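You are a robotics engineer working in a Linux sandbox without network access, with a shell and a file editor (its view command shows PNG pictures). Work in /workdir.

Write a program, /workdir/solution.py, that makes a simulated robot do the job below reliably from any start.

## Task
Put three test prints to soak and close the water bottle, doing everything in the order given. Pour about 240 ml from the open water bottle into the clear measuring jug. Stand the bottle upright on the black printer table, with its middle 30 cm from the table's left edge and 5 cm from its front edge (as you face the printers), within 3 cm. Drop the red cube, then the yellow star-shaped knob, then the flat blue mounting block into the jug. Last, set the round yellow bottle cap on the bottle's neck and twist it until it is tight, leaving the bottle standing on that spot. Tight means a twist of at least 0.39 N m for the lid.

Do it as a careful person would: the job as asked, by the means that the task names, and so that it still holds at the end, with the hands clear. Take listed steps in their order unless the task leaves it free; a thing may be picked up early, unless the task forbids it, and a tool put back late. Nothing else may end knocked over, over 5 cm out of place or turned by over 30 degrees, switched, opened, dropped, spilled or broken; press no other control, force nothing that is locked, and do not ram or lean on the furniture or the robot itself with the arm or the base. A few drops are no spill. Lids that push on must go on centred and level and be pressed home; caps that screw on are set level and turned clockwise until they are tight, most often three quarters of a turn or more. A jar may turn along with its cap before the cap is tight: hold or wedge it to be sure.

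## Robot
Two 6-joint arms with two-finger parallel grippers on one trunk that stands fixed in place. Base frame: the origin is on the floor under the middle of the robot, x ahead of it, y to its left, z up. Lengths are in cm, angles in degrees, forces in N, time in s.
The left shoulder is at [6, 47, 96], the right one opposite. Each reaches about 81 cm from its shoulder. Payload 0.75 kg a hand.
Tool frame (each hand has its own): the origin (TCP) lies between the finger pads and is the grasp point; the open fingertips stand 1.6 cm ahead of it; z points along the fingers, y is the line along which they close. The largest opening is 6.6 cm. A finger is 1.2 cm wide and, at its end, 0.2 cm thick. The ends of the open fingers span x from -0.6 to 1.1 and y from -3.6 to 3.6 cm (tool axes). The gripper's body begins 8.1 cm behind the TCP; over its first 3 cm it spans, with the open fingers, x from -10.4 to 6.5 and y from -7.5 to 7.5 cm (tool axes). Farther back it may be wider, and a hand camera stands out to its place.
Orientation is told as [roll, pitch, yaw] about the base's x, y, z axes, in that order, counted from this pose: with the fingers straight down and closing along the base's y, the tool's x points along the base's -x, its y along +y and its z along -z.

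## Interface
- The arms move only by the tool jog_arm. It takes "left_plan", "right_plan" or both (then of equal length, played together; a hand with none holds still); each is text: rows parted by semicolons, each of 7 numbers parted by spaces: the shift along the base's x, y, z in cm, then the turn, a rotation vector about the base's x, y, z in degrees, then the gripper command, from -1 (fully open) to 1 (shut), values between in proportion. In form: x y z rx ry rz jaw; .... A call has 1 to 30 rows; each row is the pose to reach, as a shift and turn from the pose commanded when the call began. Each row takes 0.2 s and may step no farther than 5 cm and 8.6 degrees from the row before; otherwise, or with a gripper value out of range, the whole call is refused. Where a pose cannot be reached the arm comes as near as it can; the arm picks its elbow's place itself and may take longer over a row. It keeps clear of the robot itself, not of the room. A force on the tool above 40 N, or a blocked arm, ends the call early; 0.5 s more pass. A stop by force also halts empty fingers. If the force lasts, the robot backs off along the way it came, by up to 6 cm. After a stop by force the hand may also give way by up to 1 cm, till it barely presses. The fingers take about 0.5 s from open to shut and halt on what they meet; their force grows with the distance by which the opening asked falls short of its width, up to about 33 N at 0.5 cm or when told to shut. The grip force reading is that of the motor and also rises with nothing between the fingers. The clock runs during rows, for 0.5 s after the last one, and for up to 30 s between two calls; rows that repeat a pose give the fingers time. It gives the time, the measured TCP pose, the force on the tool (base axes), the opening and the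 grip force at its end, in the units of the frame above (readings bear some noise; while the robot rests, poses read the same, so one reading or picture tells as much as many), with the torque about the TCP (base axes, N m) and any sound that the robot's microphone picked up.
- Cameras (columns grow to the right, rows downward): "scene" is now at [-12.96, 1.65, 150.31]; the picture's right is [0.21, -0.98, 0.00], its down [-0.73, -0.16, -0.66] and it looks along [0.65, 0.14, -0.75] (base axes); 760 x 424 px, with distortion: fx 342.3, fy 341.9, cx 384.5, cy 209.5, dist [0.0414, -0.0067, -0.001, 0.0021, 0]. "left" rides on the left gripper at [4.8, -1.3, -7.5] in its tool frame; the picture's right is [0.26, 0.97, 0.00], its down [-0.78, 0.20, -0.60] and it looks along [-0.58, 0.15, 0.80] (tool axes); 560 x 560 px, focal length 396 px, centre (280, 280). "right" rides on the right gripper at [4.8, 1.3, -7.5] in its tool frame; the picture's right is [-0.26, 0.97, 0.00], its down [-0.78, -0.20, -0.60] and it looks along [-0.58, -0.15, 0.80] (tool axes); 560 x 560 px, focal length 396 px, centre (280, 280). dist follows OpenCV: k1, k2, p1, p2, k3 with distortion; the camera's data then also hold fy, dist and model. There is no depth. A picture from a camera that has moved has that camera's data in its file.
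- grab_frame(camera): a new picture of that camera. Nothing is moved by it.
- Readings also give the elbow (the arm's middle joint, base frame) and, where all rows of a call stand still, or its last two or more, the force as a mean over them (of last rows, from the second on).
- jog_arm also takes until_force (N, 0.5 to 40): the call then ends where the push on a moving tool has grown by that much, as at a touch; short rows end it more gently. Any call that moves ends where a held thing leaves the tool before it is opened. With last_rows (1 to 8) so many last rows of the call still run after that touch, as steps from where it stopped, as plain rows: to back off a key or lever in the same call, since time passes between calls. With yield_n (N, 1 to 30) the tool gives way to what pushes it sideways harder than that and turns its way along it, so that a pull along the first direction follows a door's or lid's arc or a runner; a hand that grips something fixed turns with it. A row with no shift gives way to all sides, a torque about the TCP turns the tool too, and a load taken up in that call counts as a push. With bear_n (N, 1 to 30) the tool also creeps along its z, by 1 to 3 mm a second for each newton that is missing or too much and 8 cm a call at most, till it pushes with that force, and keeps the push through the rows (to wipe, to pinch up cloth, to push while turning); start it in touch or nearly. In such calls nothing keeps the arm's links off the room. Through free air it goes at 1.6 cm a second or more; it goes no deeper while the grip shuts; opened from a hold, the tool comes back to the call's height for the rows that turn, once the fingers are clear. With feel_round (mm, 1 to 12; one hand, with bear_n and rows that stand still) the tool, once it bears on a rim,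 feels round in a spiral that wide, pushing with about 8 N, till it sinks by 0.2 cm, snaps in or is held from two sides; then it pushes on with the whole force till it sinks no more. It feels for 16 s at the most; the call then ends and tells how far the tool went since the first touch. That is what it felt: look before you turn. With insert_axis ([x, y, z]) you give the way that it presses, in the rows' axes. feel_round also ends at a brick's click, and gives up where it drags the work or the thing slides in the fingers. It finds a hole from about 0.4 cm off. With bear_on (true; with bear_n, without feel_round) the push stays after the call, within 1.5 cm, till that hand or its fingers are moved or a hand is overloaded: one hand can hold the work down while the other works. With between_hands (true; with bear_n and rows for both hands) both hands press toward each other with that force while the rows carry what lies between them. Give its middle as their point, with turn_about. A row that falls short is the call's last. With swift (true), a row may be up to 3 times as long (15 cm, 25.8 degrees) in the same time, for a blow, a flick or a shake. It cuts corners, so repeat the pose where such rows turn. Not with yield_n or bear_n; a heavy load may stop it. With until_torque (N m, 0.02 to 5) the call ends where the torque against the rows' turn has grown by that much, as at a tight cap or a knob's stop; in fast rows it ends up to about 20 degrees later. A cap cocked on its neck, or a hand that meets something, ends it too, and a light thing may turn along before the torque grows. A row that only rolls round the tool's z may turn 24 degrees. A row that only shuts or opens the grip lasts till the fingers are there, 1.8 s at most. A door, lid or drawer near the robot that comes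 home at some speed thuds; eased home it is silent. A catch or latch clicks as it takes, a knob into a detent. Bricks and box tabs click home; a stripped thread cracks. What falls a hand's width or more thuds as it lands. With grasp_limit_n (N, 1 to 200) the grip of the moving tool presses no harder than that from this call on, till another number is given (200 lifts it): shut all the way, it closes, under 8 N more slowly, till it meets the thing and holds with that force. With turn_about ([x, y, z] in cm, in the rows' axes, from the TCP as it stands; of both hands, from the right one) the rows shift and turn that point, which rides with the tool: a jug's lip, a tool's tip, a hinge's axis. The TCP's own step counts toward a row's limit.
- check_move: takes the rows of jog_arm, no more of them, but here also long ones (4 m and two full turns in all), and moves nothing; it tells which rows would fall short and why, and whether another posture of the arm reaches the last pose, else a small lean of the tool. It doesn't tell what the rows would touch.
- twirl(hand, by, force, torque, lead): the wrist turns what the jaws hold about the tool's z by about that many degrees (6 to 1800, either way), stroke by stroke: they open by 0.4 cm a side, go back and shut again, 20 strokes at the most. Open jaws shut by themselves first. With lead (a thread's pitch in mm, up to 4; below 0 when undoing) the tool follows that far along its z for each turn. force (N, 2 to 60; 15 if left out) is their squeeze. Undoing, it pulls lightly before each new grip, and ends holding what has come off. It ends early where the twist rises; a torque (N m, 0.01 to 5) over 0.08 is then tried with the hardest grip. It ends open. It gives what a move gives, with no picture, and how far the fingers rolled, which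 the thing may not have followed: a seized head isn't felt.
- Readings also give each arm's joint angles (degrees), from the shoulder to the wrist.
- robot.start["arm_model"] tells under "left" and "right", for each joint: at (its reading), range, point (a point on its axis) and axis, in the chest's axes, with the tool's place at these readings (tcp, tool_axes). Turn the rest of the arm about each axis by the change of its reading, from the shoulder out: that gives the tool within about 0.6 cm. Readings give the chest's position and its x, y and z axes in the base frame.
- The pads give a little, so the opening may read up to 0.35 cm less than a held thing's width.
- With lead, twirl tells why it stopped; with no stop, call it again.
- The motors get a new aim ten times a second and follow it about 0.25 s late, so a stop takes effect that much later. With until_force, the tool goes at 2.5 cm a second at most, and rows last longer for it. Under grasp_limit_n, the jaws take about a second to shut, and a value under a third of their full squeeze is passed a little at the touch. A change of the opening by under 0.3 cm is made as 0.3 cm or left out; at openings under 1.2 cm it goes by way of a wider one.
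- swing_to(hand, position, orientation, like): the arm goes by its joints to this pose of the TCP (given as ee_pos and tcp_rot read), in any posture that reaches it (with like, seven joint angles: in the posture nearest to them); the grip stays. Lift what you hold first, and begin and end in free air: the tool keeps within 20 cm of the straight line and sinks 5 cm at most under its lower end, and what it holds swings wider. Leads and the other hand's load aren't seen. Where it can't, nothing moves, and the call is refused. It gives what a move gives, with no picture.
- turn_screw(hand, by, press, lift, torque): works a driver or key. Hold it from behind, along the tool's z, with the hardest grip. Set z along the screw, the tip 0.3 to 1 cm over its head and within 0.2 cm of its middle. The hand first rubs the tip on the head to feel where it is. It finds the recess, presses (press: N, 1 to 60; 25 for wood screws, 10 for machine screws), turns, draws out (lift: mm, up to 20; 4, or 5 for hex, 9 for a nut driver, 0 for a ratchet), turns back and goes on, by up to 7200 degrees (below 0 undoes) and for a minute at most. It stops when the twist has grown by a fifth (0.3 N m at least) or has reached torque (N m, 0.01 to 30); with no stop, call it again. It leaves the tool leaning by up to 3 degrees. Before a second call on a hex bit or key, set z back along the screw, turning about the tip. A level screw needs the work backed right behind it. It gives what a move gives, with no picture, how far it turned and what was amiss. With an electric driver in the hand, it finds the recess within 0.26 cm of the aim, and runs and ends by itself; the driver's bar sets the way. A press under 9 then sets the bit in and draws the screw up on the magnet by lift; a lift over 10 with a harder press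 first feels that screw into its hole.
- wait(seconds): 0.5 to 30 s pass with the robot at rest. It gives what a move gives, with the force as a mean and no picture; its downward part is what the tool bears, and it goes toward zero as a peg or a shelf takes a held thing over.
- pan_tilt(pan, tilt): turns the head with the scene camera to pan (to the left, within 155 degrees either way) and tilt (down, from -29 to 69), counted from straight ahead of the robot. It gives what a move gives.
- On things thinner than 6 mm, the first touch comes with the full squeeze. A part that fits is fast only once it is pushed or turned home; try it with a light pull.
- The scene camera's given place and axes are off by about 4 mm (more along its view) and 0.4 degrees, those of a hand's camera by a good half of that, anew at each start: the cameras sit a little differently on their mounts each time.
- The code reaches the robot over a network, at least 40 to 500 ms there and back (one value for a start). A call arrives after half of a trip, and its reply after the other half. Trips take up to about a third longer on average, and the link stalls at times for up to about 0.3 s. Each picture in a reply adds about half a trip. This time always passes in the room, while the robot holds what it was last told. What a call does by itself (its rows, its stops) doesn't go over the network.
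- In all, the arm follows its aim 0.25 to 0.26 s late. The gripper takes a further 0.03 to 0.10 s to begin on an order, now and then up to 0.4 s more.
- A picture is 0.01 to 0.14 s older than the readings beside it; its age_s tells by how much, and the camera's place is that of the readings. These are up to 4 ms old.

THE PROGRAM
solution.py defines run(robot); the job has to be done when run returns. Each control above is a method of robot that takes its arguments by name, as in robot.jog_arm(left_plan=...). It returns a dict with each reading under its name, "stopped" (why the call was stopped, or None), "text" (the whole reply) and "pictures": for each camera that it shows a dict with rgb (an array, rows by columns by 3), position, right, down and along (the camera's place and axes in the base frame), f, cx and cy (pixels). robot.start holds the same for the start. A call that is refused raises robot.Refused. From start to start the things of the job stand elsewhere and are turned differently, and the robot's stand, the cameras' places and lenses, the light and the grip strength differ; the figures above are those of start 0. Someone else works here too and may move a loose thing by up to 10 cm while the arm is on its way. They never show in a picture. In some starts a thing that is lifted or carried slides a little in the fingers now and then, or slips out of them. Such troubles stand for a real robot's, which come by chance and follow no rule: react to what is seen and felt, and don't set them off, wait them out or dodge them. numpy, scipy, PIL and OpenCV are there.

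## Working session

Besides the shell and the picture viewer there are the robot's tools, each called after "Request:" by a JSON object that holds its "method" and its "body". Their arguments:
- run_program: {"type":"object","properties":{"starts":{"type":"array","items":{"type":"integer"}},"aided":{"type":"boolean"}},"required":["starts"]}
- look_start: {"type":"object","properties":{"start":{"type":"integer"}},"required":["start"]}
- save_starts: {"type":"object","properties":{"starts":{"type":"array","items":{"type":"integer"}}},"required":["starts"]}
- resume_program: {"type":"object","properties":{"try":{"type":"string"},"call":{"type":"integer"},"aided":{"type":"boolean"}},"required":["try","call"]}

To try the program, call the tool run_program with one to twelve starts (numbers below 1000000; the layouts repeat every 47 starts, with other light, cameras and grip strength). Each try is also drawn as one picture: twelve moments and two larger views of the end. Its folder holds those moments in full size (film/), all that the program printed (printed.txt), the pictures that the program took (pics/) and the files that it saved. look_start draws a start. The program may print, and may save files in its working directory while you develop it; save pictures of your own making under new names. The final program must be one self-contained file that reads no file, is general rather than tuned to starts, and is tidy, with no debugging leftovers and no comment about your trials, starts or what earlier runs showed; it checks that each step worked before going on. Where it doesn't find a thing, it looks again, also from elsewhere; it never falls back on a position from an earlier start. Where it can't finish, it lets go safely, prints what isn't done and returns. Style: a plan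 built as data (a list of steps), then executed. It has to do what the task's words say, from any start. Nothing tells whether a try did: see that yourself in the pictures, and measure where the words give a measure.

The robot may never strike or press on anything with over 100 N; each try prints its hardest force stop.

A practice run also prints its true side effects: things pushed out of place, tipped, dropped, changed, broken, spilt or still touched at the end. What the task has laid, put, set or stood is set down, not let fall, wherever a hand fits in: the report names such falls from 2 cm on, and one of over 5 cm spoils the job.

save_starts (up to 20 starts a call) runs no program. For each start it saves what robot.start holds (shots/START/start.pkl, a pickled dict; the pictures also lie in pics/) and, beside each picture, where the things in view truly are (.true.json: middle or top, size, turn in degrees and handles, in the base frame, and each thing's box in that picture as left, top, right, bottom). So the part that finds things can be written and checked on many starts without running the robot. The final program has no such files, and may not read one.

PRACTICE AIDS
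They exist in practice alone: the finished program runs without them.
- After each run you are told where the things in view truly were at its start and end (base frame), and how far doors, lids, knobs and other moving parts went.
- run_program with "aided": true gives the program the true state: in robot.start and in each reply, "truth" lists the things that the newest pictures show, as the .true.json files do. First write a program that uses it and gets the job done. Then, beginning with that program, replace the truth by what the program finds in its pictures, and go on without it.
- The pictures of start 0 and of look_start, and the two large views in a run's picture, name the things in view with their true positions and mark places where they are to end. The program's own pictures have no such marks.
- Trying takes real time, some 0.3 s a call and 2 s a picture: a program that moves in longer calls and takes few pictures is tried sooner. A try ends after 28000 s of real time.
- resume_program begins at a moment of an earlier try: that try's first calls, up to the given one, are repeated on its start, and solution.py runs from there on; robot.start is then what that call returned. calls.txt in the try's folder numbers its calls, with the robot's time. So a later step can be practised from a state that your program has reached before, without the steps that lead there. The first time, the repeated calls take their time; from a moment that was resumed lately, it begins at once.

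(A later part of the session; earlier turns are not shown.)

```bash
cd /workdir && ls && wc -l src/*.py dev.py && cat src/a_geom.py src/b_view.py
```

```text
__pycache__
an.py
ba.py
build.sh
camerr.py
dev.py
fit.py
lib.py
mont.py
pics
recal.py
runs
shots
sol.py
solution.py
src
start0
t1.py
t2.py
t3.py
t4.py
t5.py
t6.py
tab.py
v
  116 src/a_geom.py
  200 src/b_view.py
  193 src/c_arm.py
   86 src/d_room.py
   40 dev.py
  635 total
import cv2
import numpy as np
from scipy import ndimage, sparse
from scipy.optimize import brentq, least_squares
from scipy.sparse.csgraph import connected_components
from scipy.spatial.transform import Rotation

HANDS = ("left", "right")
UP = np.array([0.0, 0.0, 1.0])
TOOL_DOWN = np.diag([-1.0, 1.0, -1.0])


class Trouble(Exception):
    """A step could not be done."""


# ---------------------------------------------------------------- geometry (cm, degrees)

def turn(vector):
    return Rotation.from_rotvec(np.asarray(vector, float), degrees=True).as_matrix()


def turn_vector(matrix):
    return Rotation.from_matrix(matrix).as_rotvec(degrees=True)


def about(axis, angle):
    """Rotation matrices about the x (0), y (1) or z (2) axis, for one angle or many."""
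    angle = np.radians(np.asarray(angle, float))
    i, j = (axis + 1) % 3, (axis + 2) % 3
    matrix = np.zeros(angle.shape + (3, 3))
    matrix[..., axis, axis] = 1
    matrix[..., i, i] = matrix[..., j, j] = np.cos(angle)
    matrix[..., j, i] = np.sin(angle)
    matrix[..., i, j] = -np.sin(angle)
    return matrix


def tool_axes(heading, dip, roll=0.0):
    """Tool axes for fingers that point along a compass heading, dip degrees below level."""
    return about(2, heading) @ about(1, np.asarray(dip, float) - 90) @ TOOL_DOWN @ about(2, roll)


def level(heading):
    return about(2, heading)[..., 0]


def heading_of(vector):
    return np.degrees(np.arctan2(vector[..., 1], vector[..., 0]))


def norm(vector):
    return np.linalg.norm(vector, axis=-1)


def unit(vector):
    return vector / norm(vector)[..., None]


def wrap(angle, period=360.0):
    return (angle + period / 2) % period - period / 2


class Kinematics:
    """One arm: shoulder yaw and pitch, elbow, and a roll-pitch-roll wrist."""

    JOINTS = [0, 1, 3, 4, 5, 6]

    def __init__(self, start, hand):
        model = start["arm_model"][hand]
        points = np.array(model["point"])[self.JOINTS]
        upper = points[2] - points[1]
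        self.side = np.sign(model["axis"][0][2])
        self.shoulder = points[1] + np.round(start["chest position"], 1)
        self.upper, self.fore = norm(upper), norm(points[4] - points[2])
        self.hand = norm(np.array(model["tcp"]) - points[4])
        outward = upper @ level(self.side * model["at"][0])
        self.bend = np.degrees(np.arctan2(outward, upper[2])) - model["at"][1]
        self.limits = np.array(model["range"])[self.JOINTS]

    def links(self, joints):
        """Elbow, wrist, forearm axes, TCP and tool axes."""
        q = np.moveaxis(np.asarray(joints, float), -1, 0)
        yaw = about(2, self.side * q[0])
        elbow = self.shoulder + self.upper * (yaw @ about(1, q[1] + self.bend))[..., 2]
        forearm = yaw @ about(1, q[1] + q[2] - 90)
        wrist = elbow + self.fore * forearm[..., 0]
        axes = forearm @ about(0, self.side * q[3]) @ about(1, q[4]) @ about(0, self.side * q[5]) @ about(1, 90)
        return elbow, wrist, forearm, wrist + self.hand * axes[..., 2], axes

    def forward(self, joints):
        return self.links(joints)[3:]

    def inverse(self, tcp, axes, bent):
        """Joint angles with the wrist bent down (1) or up (-1); NaN where out of reach."""
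        reach = tcp - self.hand * axes[..., 2] - self.shoulder
        span = norm(reach)
        with np.errstate(invalid="ignore"):
            lift = np.degrees(np.arccos((self.upper ** 2 + span ** 2 - self.fore ** 2) / (2 * self.upper * span)))
            drop = np.degrees(np.arccos((self.fore ** 2 + span ** 2 - self.upper ** 2) / (2 * self.fore * span)))
        rise, yaw = np.degrees(np.arcsin(reach[..., 2] / span)), heading_of(reach)
        pitch = 90 - rise - lift - self.bend
        forearm = about(2, yaw) @ about(1, drop - rise)
        m = np.swapaxes(forearm, -1, -2) @ axes @ about(1, -90)
        wrist = np.degrees([np.arctan2(bent * m[..., 1, 0], -bent * m[..., 2, 0]),
                            bent * np.arccos(np.clip(m[..., 0, 0], -1, 1)),
                            np.arctan2(bent * m[..., 0, 1], bent * m[..., 0, 2])])
        return np.stack([self.side * yaw, pitch, drop - rise + 90 - pitch,
                         self.side * wrist[0], wrist[1], self.side * wrist[2]], -1)

    def refine(self, tcp, axes, joints):
        """The joint angles near the given ones that put the tool at this pose."""
        def error(q):
            place, turned = self.forward(q)
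            return np.r_[place - tcp, 0.1 * turn_vector(turned @ axes.T), 0.003 * (q - joints)]
        return least_squares(error, joints, method="lm").x
# ---------------------------------------------------------------- pictures and self-calibration

class View:
    """A picture with the place and axes of its camera."""

    def __init__(self, name, picture, joints=None, opening=0.0):
        self.name, self.rgb, self.joints, self.opening = name, picture["rgb"], joints, opening
        self.place = np.array(picture["position"], float)
        self.axes = Rotation.from_matrix(np.array([picture[k] for k in ("right", "down", "along")]).T).as_matrix()
        self.told = self.place, self.axes
        self.focal = np.array([picture["f"], picture.get("fy", picture["f"])])
        self.centre = np.array([picture["cx"], picture["cy"]]) - 0.5
        self.distortion = np.array(picture.get("dist", np.zeros(5)), float)
        self.grey = cv2.cvtColor(self.rgb, cv2.COLOR_RGB2GRAY)
        self.clear = np.full(self.grey.shape, 255, np.uint8)
        self.features = None

    def project(self, points):
        local = (np.asarray(points, float) - self.place) @ self.axes
        depth = np.maximum(local[..., 2], 0.1)
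        x, y = local[..., 0] / depth, local[..., 1] / depth
        if self.distortion.any():
            k1, k2, p1, p2, k3 = self.distortion
            r2 = np.minimum(x * x + y * y, 4.0)
            gain = 1 + r2 * (k1 + r2 * (k2 + r2 * k3))
            x, y = (x * gain + 2 * p1 * x * y + p2 * (r2 + 2 * x * x),
                    y * gain + 2 * p2 * x * y + p1 * (r2 + 2 * y * y))
        return np.stack([x, y], -1) * self.focal + self.centre

    def flat(self, pixels):
        """Pixels as undistorted coordinates at unit depth."""
        scaled = (np.asarray(pixels, float) - self.centre) / self.focal
        return cv2.undistortPoints(scaled.reshape(-1, 1, 2), np.eye(3), self.distortion).reshape(scaled.shape)

    def rays(self, pixels):
        flat = self.flat(pixels)
        return unit(np.concatenate([flat, np.ones_like(flat[..., :1])], -1) @ self.axes.T)

    def at_height(self, pixels, height):
        rays = self.rays(pixels)
        return self.place + rays * ((height - self.place[2]) / np.minimum(rays[..., 2], -1e-3))[..., None]

    def sample(self, image, pixels):
        """Interpolated values of an image at these pixels; 0 outside it."""
        flat = np.clip(np.asarray(pixels, np.float32).reshape(-1, 2), -10, 5000)
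        grid = np.concatenate([flat, np.zeros((-len(flat) % 512, 2), np.float32)]).reshape(-1, 512, 2)
        values = cv2.remap(image, grid, None, cv2.INTER_LINEAR).reshape((-1,) + image.shape[2:])
        return values[:len(flat)].reshape(np.shape(pixels)[:-1] + image.shape[2:])

    def sees(self, pixels):
        return self.sample(self.clear, pixels) == 255

    def cover(self, points, margin=4):
        """Marks the outline of these points as hidden."""
        ahead = points[(points - self.place) @ self.axes[:, 2] > 0.1]
        if len(ahead) > 2:
            hull = cv2.convexHull(np.clip(self.project(ahead), -3e4, 3e4).astype(np.int32))
            cv2.fillConvexPoly(self.clear, hull, 0)
            cv2.polylines(self.clear, [hull], True, 0, 2 * margin)

    def keypoints(self):
        """SIFT points found in the picture as redrawn from straight above, where level surfaces look alike."""
        if self.features is None:
            def ground(cells):
                return np.concatenate([cells * 0.1 + [20, -45], np.full(cells.shape[:-1] + (1,), 80.0)], -1)

            pixels = self.project(ground(np.stack(np.meshgrid(np.arange(620), np.arange(760)), -1)))
            above = self.sample(cv2.GaussianBlur(self.grey, (0, 0), 0.6), pixels)
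            usable = cv2.erode(self.sees(pixels).astype(np.uint8), np.ones((9, 9)))
            sift = cv2.SIFT_create(2500, contrastThreshold=0.01, enable_precise_upscale=True)
            spots = {(p.pt, p.size, p.octave) for p in sift.detect(above, usable)}
            points, marks = sift.compute(above, [cv2.KeyPoint(*pt, size, 0, 0, octave) for pt, size, octave in sorted(spots)])
            self.features = np.zeros((0, 2)), np.zeros((0, 128), np.float32)
            if len(points) > 8:
                self.features = (self.flat(self.project(ground(np.array([p.pt for p in points])))),
                                 np.sqrt(marks / np.maximum(marks.sum(1, keepdims=True), 1)))
        return self.features


def matches(first, second):
    """Index pairs of the keypoints that two views share."""
    (flat_a, marks_a), (flat_b, marks_b) = first.keypoints(), second.keypoints()
    if min(len(flat_a), len(flat_b)) < 20:
        return []
    likeness = marks_a @ marks_b.T
    a, b = np.arange(len(flat_a)), likeness.argmax(1)
    best, mutual = likeness[a, b], likeness.argmax(0)[b] == a
    likeness[a, b] = 0
    keep = mutual & (1 - best < 0.7 * (1 - likeness.max(1)))
    a, b = a[keep], b[keep]
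    if len(a) < 20:
        return []
    _, agree = cv2.findEssentialMat(flat_a[a], flat_b[b], np.eye(3), cv2.USAC_MAGSAC, 0.999, 1.2 / first.focal[0])
    if agree is None or np.count_nonzero(agree) < 20:
        return []
    return list(zip(a[agree[:, 0] > 0], b[agree[:, 0] > 0]))


def sightings(views):
    """For each sighting of a point seen in several views: view number, point number, coordinates."""
    first = np.cumsum([0] + [len(view.keypoints()[0]) for view in views])
    links = np.array([(first[i] + a, first[j] + b) for i in range(len(views)) for j in range(i)
                      for a, b in matches(views[i], views[j])]).reshape(-1, 2)
    graph = sparse.coo_matrix((np.ones(len(links)), links.T), shape=(first[-1], first[-1]))
    point = connected_components(graph, directed=False)[1]
    view = np.repeat(np.arange(len(views)), np.diff(first))
    count = np.bincount(point)
    distinct = np.bincount(np.unique(point * len(views) + view) // len(views))
    keep = ((count > 1) & (count == distinct))[point]
    flat = np.concatenate([v.keypoints()[0] for v in views])
    return view[keep], np.unique(point[keep], return_inverse=True)[1], flat[keep]


def summed(index, values, count):
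    total = np.zeros((count,) + values.shape[1:])
    np.add.at(total, index, values)
    return total


def block_matrix(rows, columns, blocks, shape):
    i, j = np.indices(blocks.shape[1:])
    i, j = rows[:, None, None] * blocks.shape[1] + i, columns[:, None, None] * blocks.shape[2] + j
    return sparse.csr_matrix((blocks.ravel(), (i.ravel(), j.ravel())), shape=shape)


def table_points(points):
    """Which of the points lie on the table top: the most crowded level plane near the front."""
    near = (points[:, 0] > 20) & (points[:, 0] < 48) & (np.abs(points[:, 1]) < 35) & (np.abs(points[:, 2] - 72) < 10)
    if near.sum() < 30:
        raise Trouble("the table top is not seen")
    heights = points[near, 2]
    top = heights[np.argmax((np.abs(heights - heights[:, None]) < 0.3).sum(1))]
    basis, plane = np.c_[points[:, :2], np.ones(len(points))], np.array([0, 0, top])
    for band in (0.6, 0.3, 0.2, 0.15):
        on = np.abs(basis @ plane - points[:, 2]) < band
        plane = np.linalg.lstsq(basis[on & near], points[on & near, 2], rcond=None)[0]
    return on & (points[:, 0] > 20) & (points[:, 0] < 70)


def adjust_bundle(views, model_pose, spread):
    """Fits the errors of joints and camera mounts, and the views' poses, to the points they share.

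    The table top is taken to be level. Returns the errors, the table's points, and how many
    sightings fit in each view."""
    cam, pt, flat = sightings(views)
    if len(pt) < 200:
        raise Trouble("the pictures share too few points")
    cams, pts, errors = len(views), pt.max() + 1, np.zeros(len(spread))
    slack = np.tile(np.repeat([0.03, np.radians(0.04)], 3), cams)
    for view in views:
        view.place, view.axes = model_pose(view, errors)

    def off_model(trial):
        poses = [model_pose(view, trial) for view in views]
        return np.concatenate([np.r_[view.place - place, np.radians(turn_vector(view.axes @ axes.T))]
                               for view, (place, axes) in zip(views, poses)]) / slack

    on_table = np.zeros(pts, bool)
    for noise in (40, 30, 20, 12, 8, 5, 3, 2, 1.5, 1, 0.8, 0.7, 0.6, 0.6, 0.6, 0.6):
        place, axes = np.array([v.place for v in views])[cam], np.array([v.axes for v in views])[cam]
        if noise > 1:
            ray = unit(np.einsum("nij,nj->ni", axes, np.c_[flat, np.ones(len(flat))]))
            across = np.eye(3) * 1.0001 - ray[:, :, None] * ray[:, None]
            target = across @ (place + 50 * ray)[..., None]
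            points = np.linalg.solve(summed(pt, across, pts), summed(pt, target, pts))[..., 0]
        if noise == 0.7:
            on_table = table_points(points) & (np.bincount(pt) > 2)
        sight = points[pt] - place
        local = np.einsum("nji,nj->ni", axes, sight)
        depth = np.maximum(local[:, 2:], 3)
        miss = 400 * (local[:, :2] / depth - flat)
        weight = ((local[:, 2] > 3) / (noise ** 2 + (miss ** 2).sum(1)))[:, None, None]
        by_point = (400 / depth)[..., None] * (axes[:, :, :2] - axes[:, :, 2:] * (local[:, :2] / depth)[:, None]).mT
        by_camera = np.concatenate([-by_point, np.cross(by_point, sight[:, None])], 2)
        level_weight = on_table / 0.06 ** 2
        lift = points[:, 2] - points[:, 2] @ on_table / max(on_table.sum(), 1)
        point_normal = summed(pt, weight * by_point.mT @ by_point, pts) + 1e-3 * np.eye(3)
        point_normal[:, 2, 2] += level_weight
        point_pull = summed(pt, weight * by_point.mT @ miss[..., None], pts).ravel() + np.outer(level_weight * lift, UP).ravel()
        inverse = block_matrix(np.arange(pts), np.arange(pts), np.linalg.inv(point_normal), (3 * pts, 3 * pts))

        # The unknowns besides the points: the views' poses, the table's height, the errors.
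        shared = sparse.vstack([block_matrix(cam, pt, weight * by_camera.mT @ by_point, (6 * cams, 3 * pts)),
                                sparse.csr_matrix(-np.outer(level_weight, UP).reshape(1, -1))])
        own = sparse.block_diag([block_matrix(cam, cam, weight * by_camera.mT @ by_camera, (6 * cams, 6 * cams)),
                                 [[level_weight.sum() + 1e-6]]])
        own_pull = np.r_[summed(cam, weight * by_camera.mT @ miss[..., None], cams).ravel(), -level_weight @ lift]
        off, split = off_model(errors), 6 * cams + 1
        by_error = np.array([off_model(errors + 0.01 * e) - off for e in np.eye(len(errors))]).T / 0.01
        tie = np.c_[np.diag(1 / slack), np.zeros(6 * cams), by_error]
        normal, pull = tie.T @ tie, tie.T @ off
        normal[:split, :split] += (own - shared @ inverse @ shared.T).toarray()
        normal[split:, split:] += np.diag(spread ** -2.0)
        pull += np.r_[own_pull - shared @ (inverse @ point_pull), errors / spread ** 2]
        step = -np.linalg.solve(normal, pull)
        errors = errors + step[split:]
        points = points - (inverse @ (point_pull + shared.T @ step[:split])).reshape(-1, 3)
        for view, change in zip(views, step[:6 * cams].reshape(-1, 6)):
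            view.place, view.axes = view.place + change[:3], turn(np.degrees(change[3:])) @ view.axes
    return errors, points[on_table], np.bincount(cam, norm(miss) < 1.2, cams)
```

```bash
cd /workdir && cat src/c_arm.py src/d_room.py
```

```text
# ---------------------------------------------------------------- the arms

MAX_OPENING = 6.6
STRAIGHT_WRIST = 14.0
FRICTION_BAND = np.array([0.25, 1.8, 0.65, 0.5, 0.6, 0.4])
ERROR_SPREAD = np.array([1.0, 1.0, 1.5, 3.0, 3.0, 3.0] + [0.2] * 3 + [0.25] * 3)
SCENE_SPREAD = np.array([0.5] * 3 + [0.4] * 3)


def finger_outline(side, opening):
    """Corners of one finger in the tool frame."""
    return np.array([[x, side * (opening / 2 + y), z] for z, xs, ys in (
        (1.6, (-0.6, 0.6), (0, 0.3)), (-4.0, (-1.6, 2.0), (0, 3.0)), (-6.0, (-2.0, 2.4), (0, 4.0)))
        for x in xs for y in ys])


class Arm:
    """One arm with its hand camera. Joint angles and poses are the true ones unless called read."""

    def __init__(self, robot, name):
        self.robot, self.name = robot, name
        self.chain = Kinematics(robot.start, name)
        self.errors = np.zeros(12)
        self.mount = None
        self.jaw, self.sense = -1.0, np.zeros(6)
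        self.note(robot.start)
        self.command = self.read.copy()

    def note(self, reply):
        """Takes over the readings of a reply."""
        name = self.name
        axes = Rotation.from_euler("xyz", reply[name + "_tcp_rot"], degrees=True).as_matrix() @ TOOL_DOWN
        rough = np.array(reply[name + "_joint angles"])[Kinematics.JOINTS]
        self.read = self.chain.refine(np.array(reply[name + "_ee_pos"]), axes, rough)
        self.opening, self.time = reply[name + "_width"], reply["time_s"]
        self.force, self.torque = np.array(reply[name + "_contact_force"]), np.array(reply[name + "_wrist_torque"])
        return reply

    @property
    def joints(self):
        return self.read + self.errors[:6]

    @property
    def pose(self):
        return self.chain.forward(self.joints)

    def learn_mount(self, start):
        model, view = start["arm_model"][self.name], View(self.name, start["pictures"][self.name])
        axes = Rotation.from_matrix(np.array(model["tool_axes"]).T).as_matrix()
        self.mount = axes.T @ (view.place - start[self.name + "_ee_pos"]), axes.T @ view.axes

    def camera_pose(self, read, errors):
        tcp, axes = self.chain.forward(read + errors[:6])
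        return tcp + axes @ (self.mount[0] + errors[6:9]), axes @ turn(errors[9:]) @ self.mount[1]

    def view_of(self, picture):
        view = View(self.name, picture, opening=self.opening)
        axes = view.axes @ self.mount[1].T
        tcp = view.place - axes @ self.mount[0]
        view.joints = self.chain.refine(tcp, axes, self.read)
        for side in (-1, 1):
            view.cover(tcp + finger_outline(side, self.opening) @ axes.T, 12)
        view.place, view.axes = self.camera_pose(view.joints, self.errors)
        return view

    def look(self):
        return self.view_of(self.robot.grab_frame(camera=self.name)["pictures"][self.name])

    def rest(self, seconds=0.5):
        return self.note(self.robot.wait(seconds=seconds))

    def jog(self, commands, **options):
        """Plays these commanded joint angles as rows, in as few calls as it takes."""
        commands = np.vstack([self.command, commands])
        parts = np.ceil(self.row_cost(commands, 4.6, 8.2) + 1e-9).astype(int)
        commands = np.vstack([np.linspace(a, b, n + 1)[1:] for a, b, n in zip(commands, commands[1:], parts)])
        while True:
            tcp, axes = self.chain.forward(self.command)
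            count = min(30, np.searchsorted(np.cumsum(self.row_cost(np.vstack([self.command, commands]), 99, 170)), 1))
            places, turns = self.chain.forward(commands[:count])
            rows = np.c_[places - tcp, turn_vector(turns @ axes.T), np.full(count, self.jaw)]
            plan = ";".join(" ".join(f"{value:.3f}" for value in row) for row in rows)
            reply = self.note(self.robot.jog_arm(**{self.name + "_plan": plan}, **options))
            self.command, commands = commands[count - 1], commands[count:]
            if np.abs(self.command - self.read).max() > 10 and not reply["stopped"]:
                reply["stopped"] = "the arm fell short"
            if reply["stopped"]:
                self.command, self.sense = self.read.copy(), np.zeros(6)
            if reply["stopped"] or not len(commands):
                return reply["stopped"]

    def row_cost(self, path, speed, spin):
        """How many rows each step of a path takes at speed cm and spin degrees a row."""
        tcp, axes = self.chain.forward(path)
        return np.maximum(norm(np.diff(tcp, axis=0)) / speed, norm(turn_vector(axes[1:] @ axes[:-1].mT)) / spin)

    def swing(self, joints):
        """Goes to a posture by the joints, which also takes the wrist through its straight position."""
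        command = self.compensated([joints])[0]
        tcp, axes = self.chain.forward(command)
        angles = Rotation.from_matrix(axes @ TOOL_DOWN.T).as_euler("xyz", degrees=True)
        reply = self.note(self.robot.swing_to(hand=self.name, position=tcp.tolist(), orientation=angles.tolist(),
                                              like=np.insert(command, 2, 0).tolist()))
        self.command = self.read.copy() if reply["stopped"] else command
        return reply["stopped"]

    def compensated(self, path):
        """Commands that make the joints follow a path in spite of their sag and friction."""
        lead, at, commands = np.clip(self.command - self.read, -5, 5), self.joints, []
        for joints in path:
            moves = np.abs(joints - at) > 0.1
            sense = np.where(moves, np.sign(joints - at), self.sense)
            lead = lead + (sense - self.sense) * FRICTION_BAND / 2
            self.sense, at = sense, np.where(moves, joints, at)
            commands.append(joints - self.errors[:6] + lead)
        return np.clip(commands, *self.chain.limits.T)

    def paced(self, path, speed, spin):
        """The path at one posture a row, easing in and out, at most speed cm and spin degrees a row."""
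        path = np.vstack([self.joints, path])
        cost = np.maximum(self.row_cost(path, speed, spin), np.abs(np.diff(path, axis=0)).max(1) / 9)
        along = np.r_[0, np.cumsum(cost + 1e-6)]
        count = int(np.ceil(along[-1] + min(along[-1], 2)))
        pace = np.minimum(1, (np.minimum(np.arange(count), np.arange(count)[::-1]) + 1) / 3)
        return np.array([np.interp(np.cumsum(pace) / pace.sum() * along[-1], along, q) for q in path.T]).T

    def follow(self, path, speed=3.0, spin=6.0, **options):
        """Moves through a dense list of postures. Returns why the move was stopped, or None."""
        straight = np.flatnonzero(np.abs(np.array(path)[:-1, 4]) < STRAIGHT_WRIST)
        if len(straight):
            first = straight[0]
            last = first + np.count_nonzero(straight - np.arange(len(straight)) == first)
            return ((first and self.follow(path[:first], speed, spin)) or self.swing(path[last])
                    or (self.follow(path[last + 1:], speed, spin, **options) if last + 1 < len(path) else None))
        return self.jog(self.compensated(self.paced(path, speed, spin)), **options)

    def settle(self, joints, within=0.15, tries=4):
        """Nudges the arm until the TCP is this near to where the posture puts it."""
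        tcp, axes = self.chain.forward(joints)
        for _ in range(tries):
            place, turned = self.pose
            if norm(place - tcp) < within and norm(turn_vector(turned @ axes.T)) < 5 * within:
                break
            self.follow([joints], 1.0, 3.0)
        return norm(self.pose[0] - tcp)

    def grip(self, opening, force=None):
        self.jaw = 1 - 2 * opening / MAX_OPENING
        return self.jog([self.command] * 4, **({"grasp_limit_n": force} if force else {}))

    def line(self, tcp, axes, start=None):
        """Postures along the straight way to a pose; None where the joints cannot go that way."""
        start = self.joints if start is None else start
        place, turned = self.chain.forward(start)
        spin = turn_vector(axes @ turned.T)
        share = np.linspace(0, 1, int(max(norm(tcp - place) / 0.7, norm(spin) / 2)) + 2)[1:, None]
        return self.track(place + share * (tcp - place), turn(share * spin) @ turned, start)

    def track(self, places, turns, start):
        """Postures for a dense list of poses that begins near a posture; None if there are none."""
        path = self.chain.inverse(places, turns, np.sign(start[4]))
        steps = np.abs(np.diff(np.vstack([start, path]), axis=0))
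        return path if self.workable(path).all() and steps.max() < 15 else None

    def allowed(self, joints, margin=5.0):
        low, high = self.chain.limits.T
        return ((joints > low + margin) & (joints < high - margin)).all(-1)

    def workable(self, joints, margin=5.0):
        return self.allowed(joints, margin) & (np.abs(joints[..., 4]) > STRAIGHT_WRIST + margin / 2)

    def posture(self, tcp, axes, bent=1):
        return self.chain.inverse(np.asarray(tcp, float), axes, bent)


def between(first, last):
    """Postures evenly spaced between two, the last one included."""
    return np.linspace(first, last, int(np.abs(last - first).max() / 2) + 2)[1:]


def calibrate(arms, views):
    """Finds the errors of the arms' joints and of the camera mounts. Returns points of the room."""
    def model_pose(view, errors):
        if view.name == "scene":
            place, axes = view.told
            return place + axes @ errors[24:27], axes @ turn(errors[27:])
        first = 12 * HANDS.index(view.name)
        return arms[view.name].camera_pose(view.joints, errors[first:first + 12])

    errors, points, support = adjust_bundle(views, model_pose, np.r_[ERROR_SPREAD, ERROR_SPREAD, SCENE_SPREAD])
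    for number, name in enumerate(HANDS):
        arms[name].errors = errors[12 * number:12 * number + 12]
    return errors, points, support
# ---------------------------------------------------------------- keeping clear

def hand_balls(opening):
    """Balls (x, y, z, radius) in the tool frame that enclose the hand; the fingers' come first."""
    half = opening / 2
    fingers = [(x, side * (half + y), z, r) for side in (-1, 1) for x, y, z, r in (
        (-0.35, 0.15, 1.3, 0.3), (0.35, 0.15, 1.3, 0.3), (-0.4, 0.35, 0.3, 0.45), (0.4, 0.35, 0.3, 0.45),
        (-0.5, 0.7, -1.0, 0.7), (0.6, 0.7, -1.0, 0.7), (-0.6, 1.1, -2.6, 1.1), (0.8, 1.1, -2.6, 1.1),
        (-0.6, 1.6, -4.6, 1.6), (1.0, 1.6, -4.6, 1.6), (0.0, 2.0, -6.8, 2.3))]
    rail = [(x, y, -9.6, 1.9) for x in (-1.6, 1.6) for y in (-5.8, -3, 0, 3, 5.8)]
    rest = [(4.8, -1.3, -8.5, 2.0), (4.8, 1.3, -8.5, 2.0), (-8.2, 0, -11.5, 3.3), (-4, 0, -13, 2.5),
            (0, 0, -13.5, 3.8), (0, 0, -17, 3.5), (0, 0, -20, 3.5)]
    return np.array(fingers + rail + rest)


FINGER_BALLS = 22


def arm_balls(arm, joints, opening):
    """Centres and radii of balls that enclose an arm, for one posture or many."""
    elbow, wrist, _, tcp, axes = arm.chain.links(joints)
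    hand = hand_balls(opening)
    share = np.linspace(0, 1, 6)[:-1, None]
    centres = [tcp[..., None, :] + hand[:, :3] @ axes.mT, elbow[..., None, :] + share * (wrist - elbow)[..., None, :]]
    return np.concatenate(centres, -2), np.r_[hand[:, 3], np.full(len(share), 4.0)]


class Box:
    def __init__(self, low, high, origin=np.zeros(3), heading=0.0):
        low, high = np.array(low, float), np.array(high, float)
        self.axes, self.half = about(2, heading), (high - low) / 2
        self.middle = origin + self.axes @ (high + low) / 2

    def distance(self, points):
        beyond = np.abs((points - self.middle) @ self.axes) - self.half
        return norm(np.maximum(beyond, 0)) + np.minimum(beyond.max(-1), 0)


class Round:
    """An upright body of revolution; its profile lists (height, radius) from the foot up."""

    def __init__(self, foot, profile):
        self.foot, self.profile = foot, np.array(profile, float)

    def distance(self, points):
        height = points[..., 2] - self.foot[2]
        aside = norm(points[..., :2] - self.foot[:2]) - np.interp(height, *self.profile.T)
        above = height - self.profile[-1, 0]
        return np.where(above > 0, np.hypot(above, np.maximum(aside, 0)), np.maximum(aside, above))


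class Balls:
    def __init__(self, centres, radii):
        self.centres, self.radii = centres, radii

    def distance(self, points):
        squares = (points ** 2).sum(-1)[..., None] + (self.centres ** 2).sum(-1) - 2 * points @ self.centres.T
        return (np.sqrt(np.maximum(squares, 0)) - self.radii).min(-1)


def clearance(arm, joints, obstacles, opening, skip=0):
    """Least distance from the arm to the obstacles, leaving out its first balls."""
    centres, radii = arm_balls(arm, joints, opening)
    return np.min([(thing.distance(centres[..., skip:, :]) - radii[skip:]).min(-1) for thing in obstacles], 0)


def free_way(arm, goal, obstacles, margin=2.0):
    """Postures from the present one to the goal that keep clear of the obstacles."""
    start, chance = arm.joints, np.random.default_rng(0)
    ends = clearance(arm, np.array([start, goal]), obstacles, arm.opening) - 0.3

    def clear(path):
        near = np.abs(path[:, None] - [start, goal]).max(-1)
        needed = np.minimum(margin, (ends + near * 0.03).min(1))
        return arm.allowed(path, 1).all() and (clearance(arm, path, obstacles, arm.opening) > needed).all()

    if clear(between(start, goal)):
        return between(start, goal)
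    for reach in np.linspace(6, 45, 400):
        count = 1 if reach < 25 else 2
        stops = np.linspace(start, goal, count + 2)
        stops[1:-1] += chance.normal(size=(count, 6)) * reach * [0.6, 0.6, 0.6, 1, 1, 1] - [0, reach / 3, reach / 3, 0, 0, 0]
        path = np.vstack([between(a, b) for a, b in zip(stops, stops[1:])])
        if clear(path[::3]) and clear(path):
            return path
    raise Trouble(f"no free way for the {arm.name} arm")
```

```bash
cd /workdir && cat dev.py solution.py recal.py mont.py build.sh tab.py
```

```text
from sol import *
import pickle,os
np.set_printoptions(precision=2,suppress=True,linewidth=190)
def P(*a):print(*a,file=open('o.txt','a'))
class Rec:
    """records all calls"""
    def __init__(s,robot):s._r=robot;s.start=robot.start;s.Refused=robot.Refused;s.log=[('start',{},robot.start)]
    def __getattr__(s,n):
        def f(**k):
            r=getattr(s._r,n)(**k);s.log.append((n,k,r))
            if r.get('stopped'):P('STOP',n,r['stopped'])
            return r
        return f
    def save(s):pickle.dump(s.log,open('log.pkl','wb'))
SURVEY={'right':[(38,-30,106,100,30,100),(40,-28,104,90,70,-70),(36,-18,104,40,110,-40),(32,2,110,80,60,150),(30,-8,106,70,80,20),(16,-2,108,-20,30,-130),(18,-24,106,20,40,-120),(24,-30,104,-20,60,-120)],
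'left':[(40,28,106,-100,40,140),(40,2,106,-60,60,-150),(28,24,108,-70,30,-120),(38,30,104,10,100,100),(40,22,106,30,120,100),(30,14,106,-60,80,0),(14,2,106,20,70,40),(18,16,108,10,40,120)]}
PARK={'left':(20,36,112,-30,80,0),'right':(20,-36,112,30,80,0)}
def other(h):return HANDS[1-HANDS.index(h)]
class Rig:
    def __init__(s,robot):
        s.R=Rec(robot);s.arms={h:Arm(s.R,h) for h in HANDS}
        s.obs=[Box((20,-100,0),(200,100,99)),Box((62,-100,0),(200,100,200)),Box((-50,-100,0),(20,100,90))]
    def go(s,h,pose,bent=1,obs=None,**k):
        a=s.arms[h];o=s.arms[other(h)]
        q=a.posture(pose[:3],tool_axes(*pose[3:6]),bent)
        a.follow(free_way(a,q,(obs or s.obs)+[Balls(*arm_balls(o,o.joints,o.opening))]),4,7,**k);return q
    def survey(s):
        R=s.R
        for h in HANDS:s.arms[h].learn_mount(R.start)
        R.pan_tilt(pan=0,tilt=50)
        for h in HANDS:s.go(h,PARK[h])
        s.views=[View('scene',R.grab_frame(camera='scene')['pictures']['scene'])]
        for h in HANDS:
            for p in SURVEY[h]:
                s.go(h,p);s.arms[h].rest();s.views.append(s.arms[h].look())
            s.go(h,PARK[h])
        import time;t=time.time()
        e,pts,sup=calibrate(s.arms,s.views);s.pts=pts;s.e=e
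        P('calib',time.time()-t,e[:12],e[12:24],e[24:],sup,len(pts),'t',s.arms['left'].time)
        pickle.dump((s.views,e,pts,{h:s.arms[h].mount for h in HANDS}),open('cal.pkl','wb'))
import sys,os
sys.path.insert(0,'/workdir')
from dev import *
def run(robot):
    G=Rig(robot);G.survey();R=G.R;L,Rt=G.arms['left'],G.arms['right']
    V=[];T=[]
    for pose in((28,-6,108,50,0,0),(32,-12,104,40,90,0)):
        q=G.go('right',pose,-1 if pose[4]<20 else 1);p=Rt.chain.forward(q)[0]
        def show(t):P(t,Rt.pose[0]-p,Rt.joints-q,Rt.command-Rt.read)
        show('pre')
        for k in range(2):Rt.rest();show('wait')
        for k in range(3):Rt.jog([Rt.command]);show('zero')
        Rt.jog([Rt.command]*5);show('zero5');Rt.rest();show('wait')
        for k in range(3):
            Rt.follow([q],1,3);show('nudge');Rt.rest();show('wait')
    tr={t['name']:t for t in G.R.start['truth']};b=np.array(tr['water bottle']['centre']);o=np.array(tr['printer table']['top'])-[10,-17,0]
    obs=[Box((0,-200,-76),(100,0,3),o),Box((20,-34,0),(100,-5,10),o),Box((36,-200,0),(100,0,100),o),Box((0,-200,0),(100,-57,10),o),Box((-50,-100,0),(19,100,88)),Round(b*[1,1,0]+[0,0,76],[(0,3.2),(21.3,3.2)]),Round(np.array(tr['measuring jug']['centre'])*[1,1,0]+[0,0,76],[(0,9),(14.5,9)])]
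    for h,p,bent in(('right',(*(b[:2]-12*level(45)[:2]),92,45,3,100),-1),('right',(*(b[:2]-12*level(45)[:2]),92,45,3,140),-1),('right',(o[0]+10,o[1]-42,86,20,90,0),1),('right',(o[0]+4,o[1]-30,103,20,90,0),1),('right',PARK['right'],1),('left',(o[0]+4,o[1]-24,104,-40,3,-140),-1),('left',PARK['left'],1)):
        a=G.arms[h];q=G.go(h,p,bent,obs);a.rest();T.append(a.look())
    pickle.dump((V,T),open('V.pkl','wb'))
    R.save()
from dev import *
import sys,time
def load(run,redo=False):
    views,e,pts,mounts=pickle.load(open(run+'/cal.pkl','rb'))
    class R: start=pickle.load(open('shots/0/start.pkl','rb'))
    arms={h:Arm(R,h) for h in HANDS}
    for i,h in enumerate(HANDS):arms[h].mount=mounts[h];arms[h].errors=e[12*i:12*i+12]
    if redo:
        for v in views:
            v.features=None;v.place,v.axes=v.told
        t=time.time();e,pts,sup=calibrate(arms,views);print(round(time.time()-t,1),e[:12],e[12:24],e[24:],sup,len(pts))
    return views,arms,pts
def plane(X):
    g=(X[:,0]>25)&(X[:,0]<55)&(X[:,1]>-40)&(X[:,1]<25)&(abs(X[:,2]-76)<1.5)
    Q=X[g];w=np.ones(len(Q))
    for i in range(20):
        A=np.c_[Q[:,0]-40,Q[:,1],np.ones(len(Q))];c=np.linalg.lstsq(A*w[:,None],Q[:,2]*w,rcond=None)[0];r=A@c-Q[:,2];w=1/(1+(r/.1)**2)
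    print('plane',len(Q),np.degrees(c[:2]),round(c[2],3),round(np.median(abs(r)),3))
if __name__=='__main__':
  for run in sys.argv[1:]:
    plane(load(run)[2]);plane(load(run,True)[2])
import sys,cv2,numpy as np
def mont(files,cols,out,scale=1,crop=None):
    ims=[]
    for f in files:
        im=cv2.imread(f) if isinstance(f,str) else f
        if crop: im=im[crop[1]:crop[3],crop[0]:crop[2]]
        im=cv2.resize(im,None,fx=scale,fy=scale,interpolation=cv2.INTER_CUBIC if scale>1 else cv2.INTER_AREA)
        ims.append(im)
    h=max(i.shape[0] for i in ims);w=max(i.shape[1] for i in ims)
    rows=(len(ims)+cols-1)//cols
    M=np.zeros((rows*h,cols*w,3),np.uint8)
    for k,im in enumerate(ims):
        M[k//cols*h:k//cols*h+im.shape[0],k%cols*w:k%cols*w+im.shape[1]]=im
    cv2.imwrite(out,M)
if __name__=='__main__':
    mont(sys.argv[4:],int(sys.argv[1]),sys.argv[3],float(sys.argv[2]))
cd /workdir; python3 - <<'P'
import glob
open('sol.py','w').write('\n\n'.join(open(f).read() for f in sorted(glob.glob('src/*.py'))))
P
import json,glob,pickle,os
for s in sorted(int(x) for x in os.listdir('shots')):
    T={}
    for c in ['scene','left','right']:
        for t in json.load(open(f'shots/{s}/pics/000_{c}.true.json'))['things']:
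            T.setdefault(t['name'],t)
    d=pickle.load(open(f'shots/{s}/start.pkl','rb'))
    o=f'{s:3d} '
    for n in ['water bottle','measuring jug','printed cube','printed knob','printed mount','lid','printed bracket','printer table']:
        t=T.get(n)
        if not t: o+=' '*18+'|';continue
        c=t.get('centre',t.get('top'))
        o+=f"{c[0]:5.1f} {c[1]:5.1f} {t['yaw']:5.0f} |"
    print(o, T['water bottle']['size'],T['measuring jug']['size'], T['printer table']['top'][2], d['head pan, tilt'])
```

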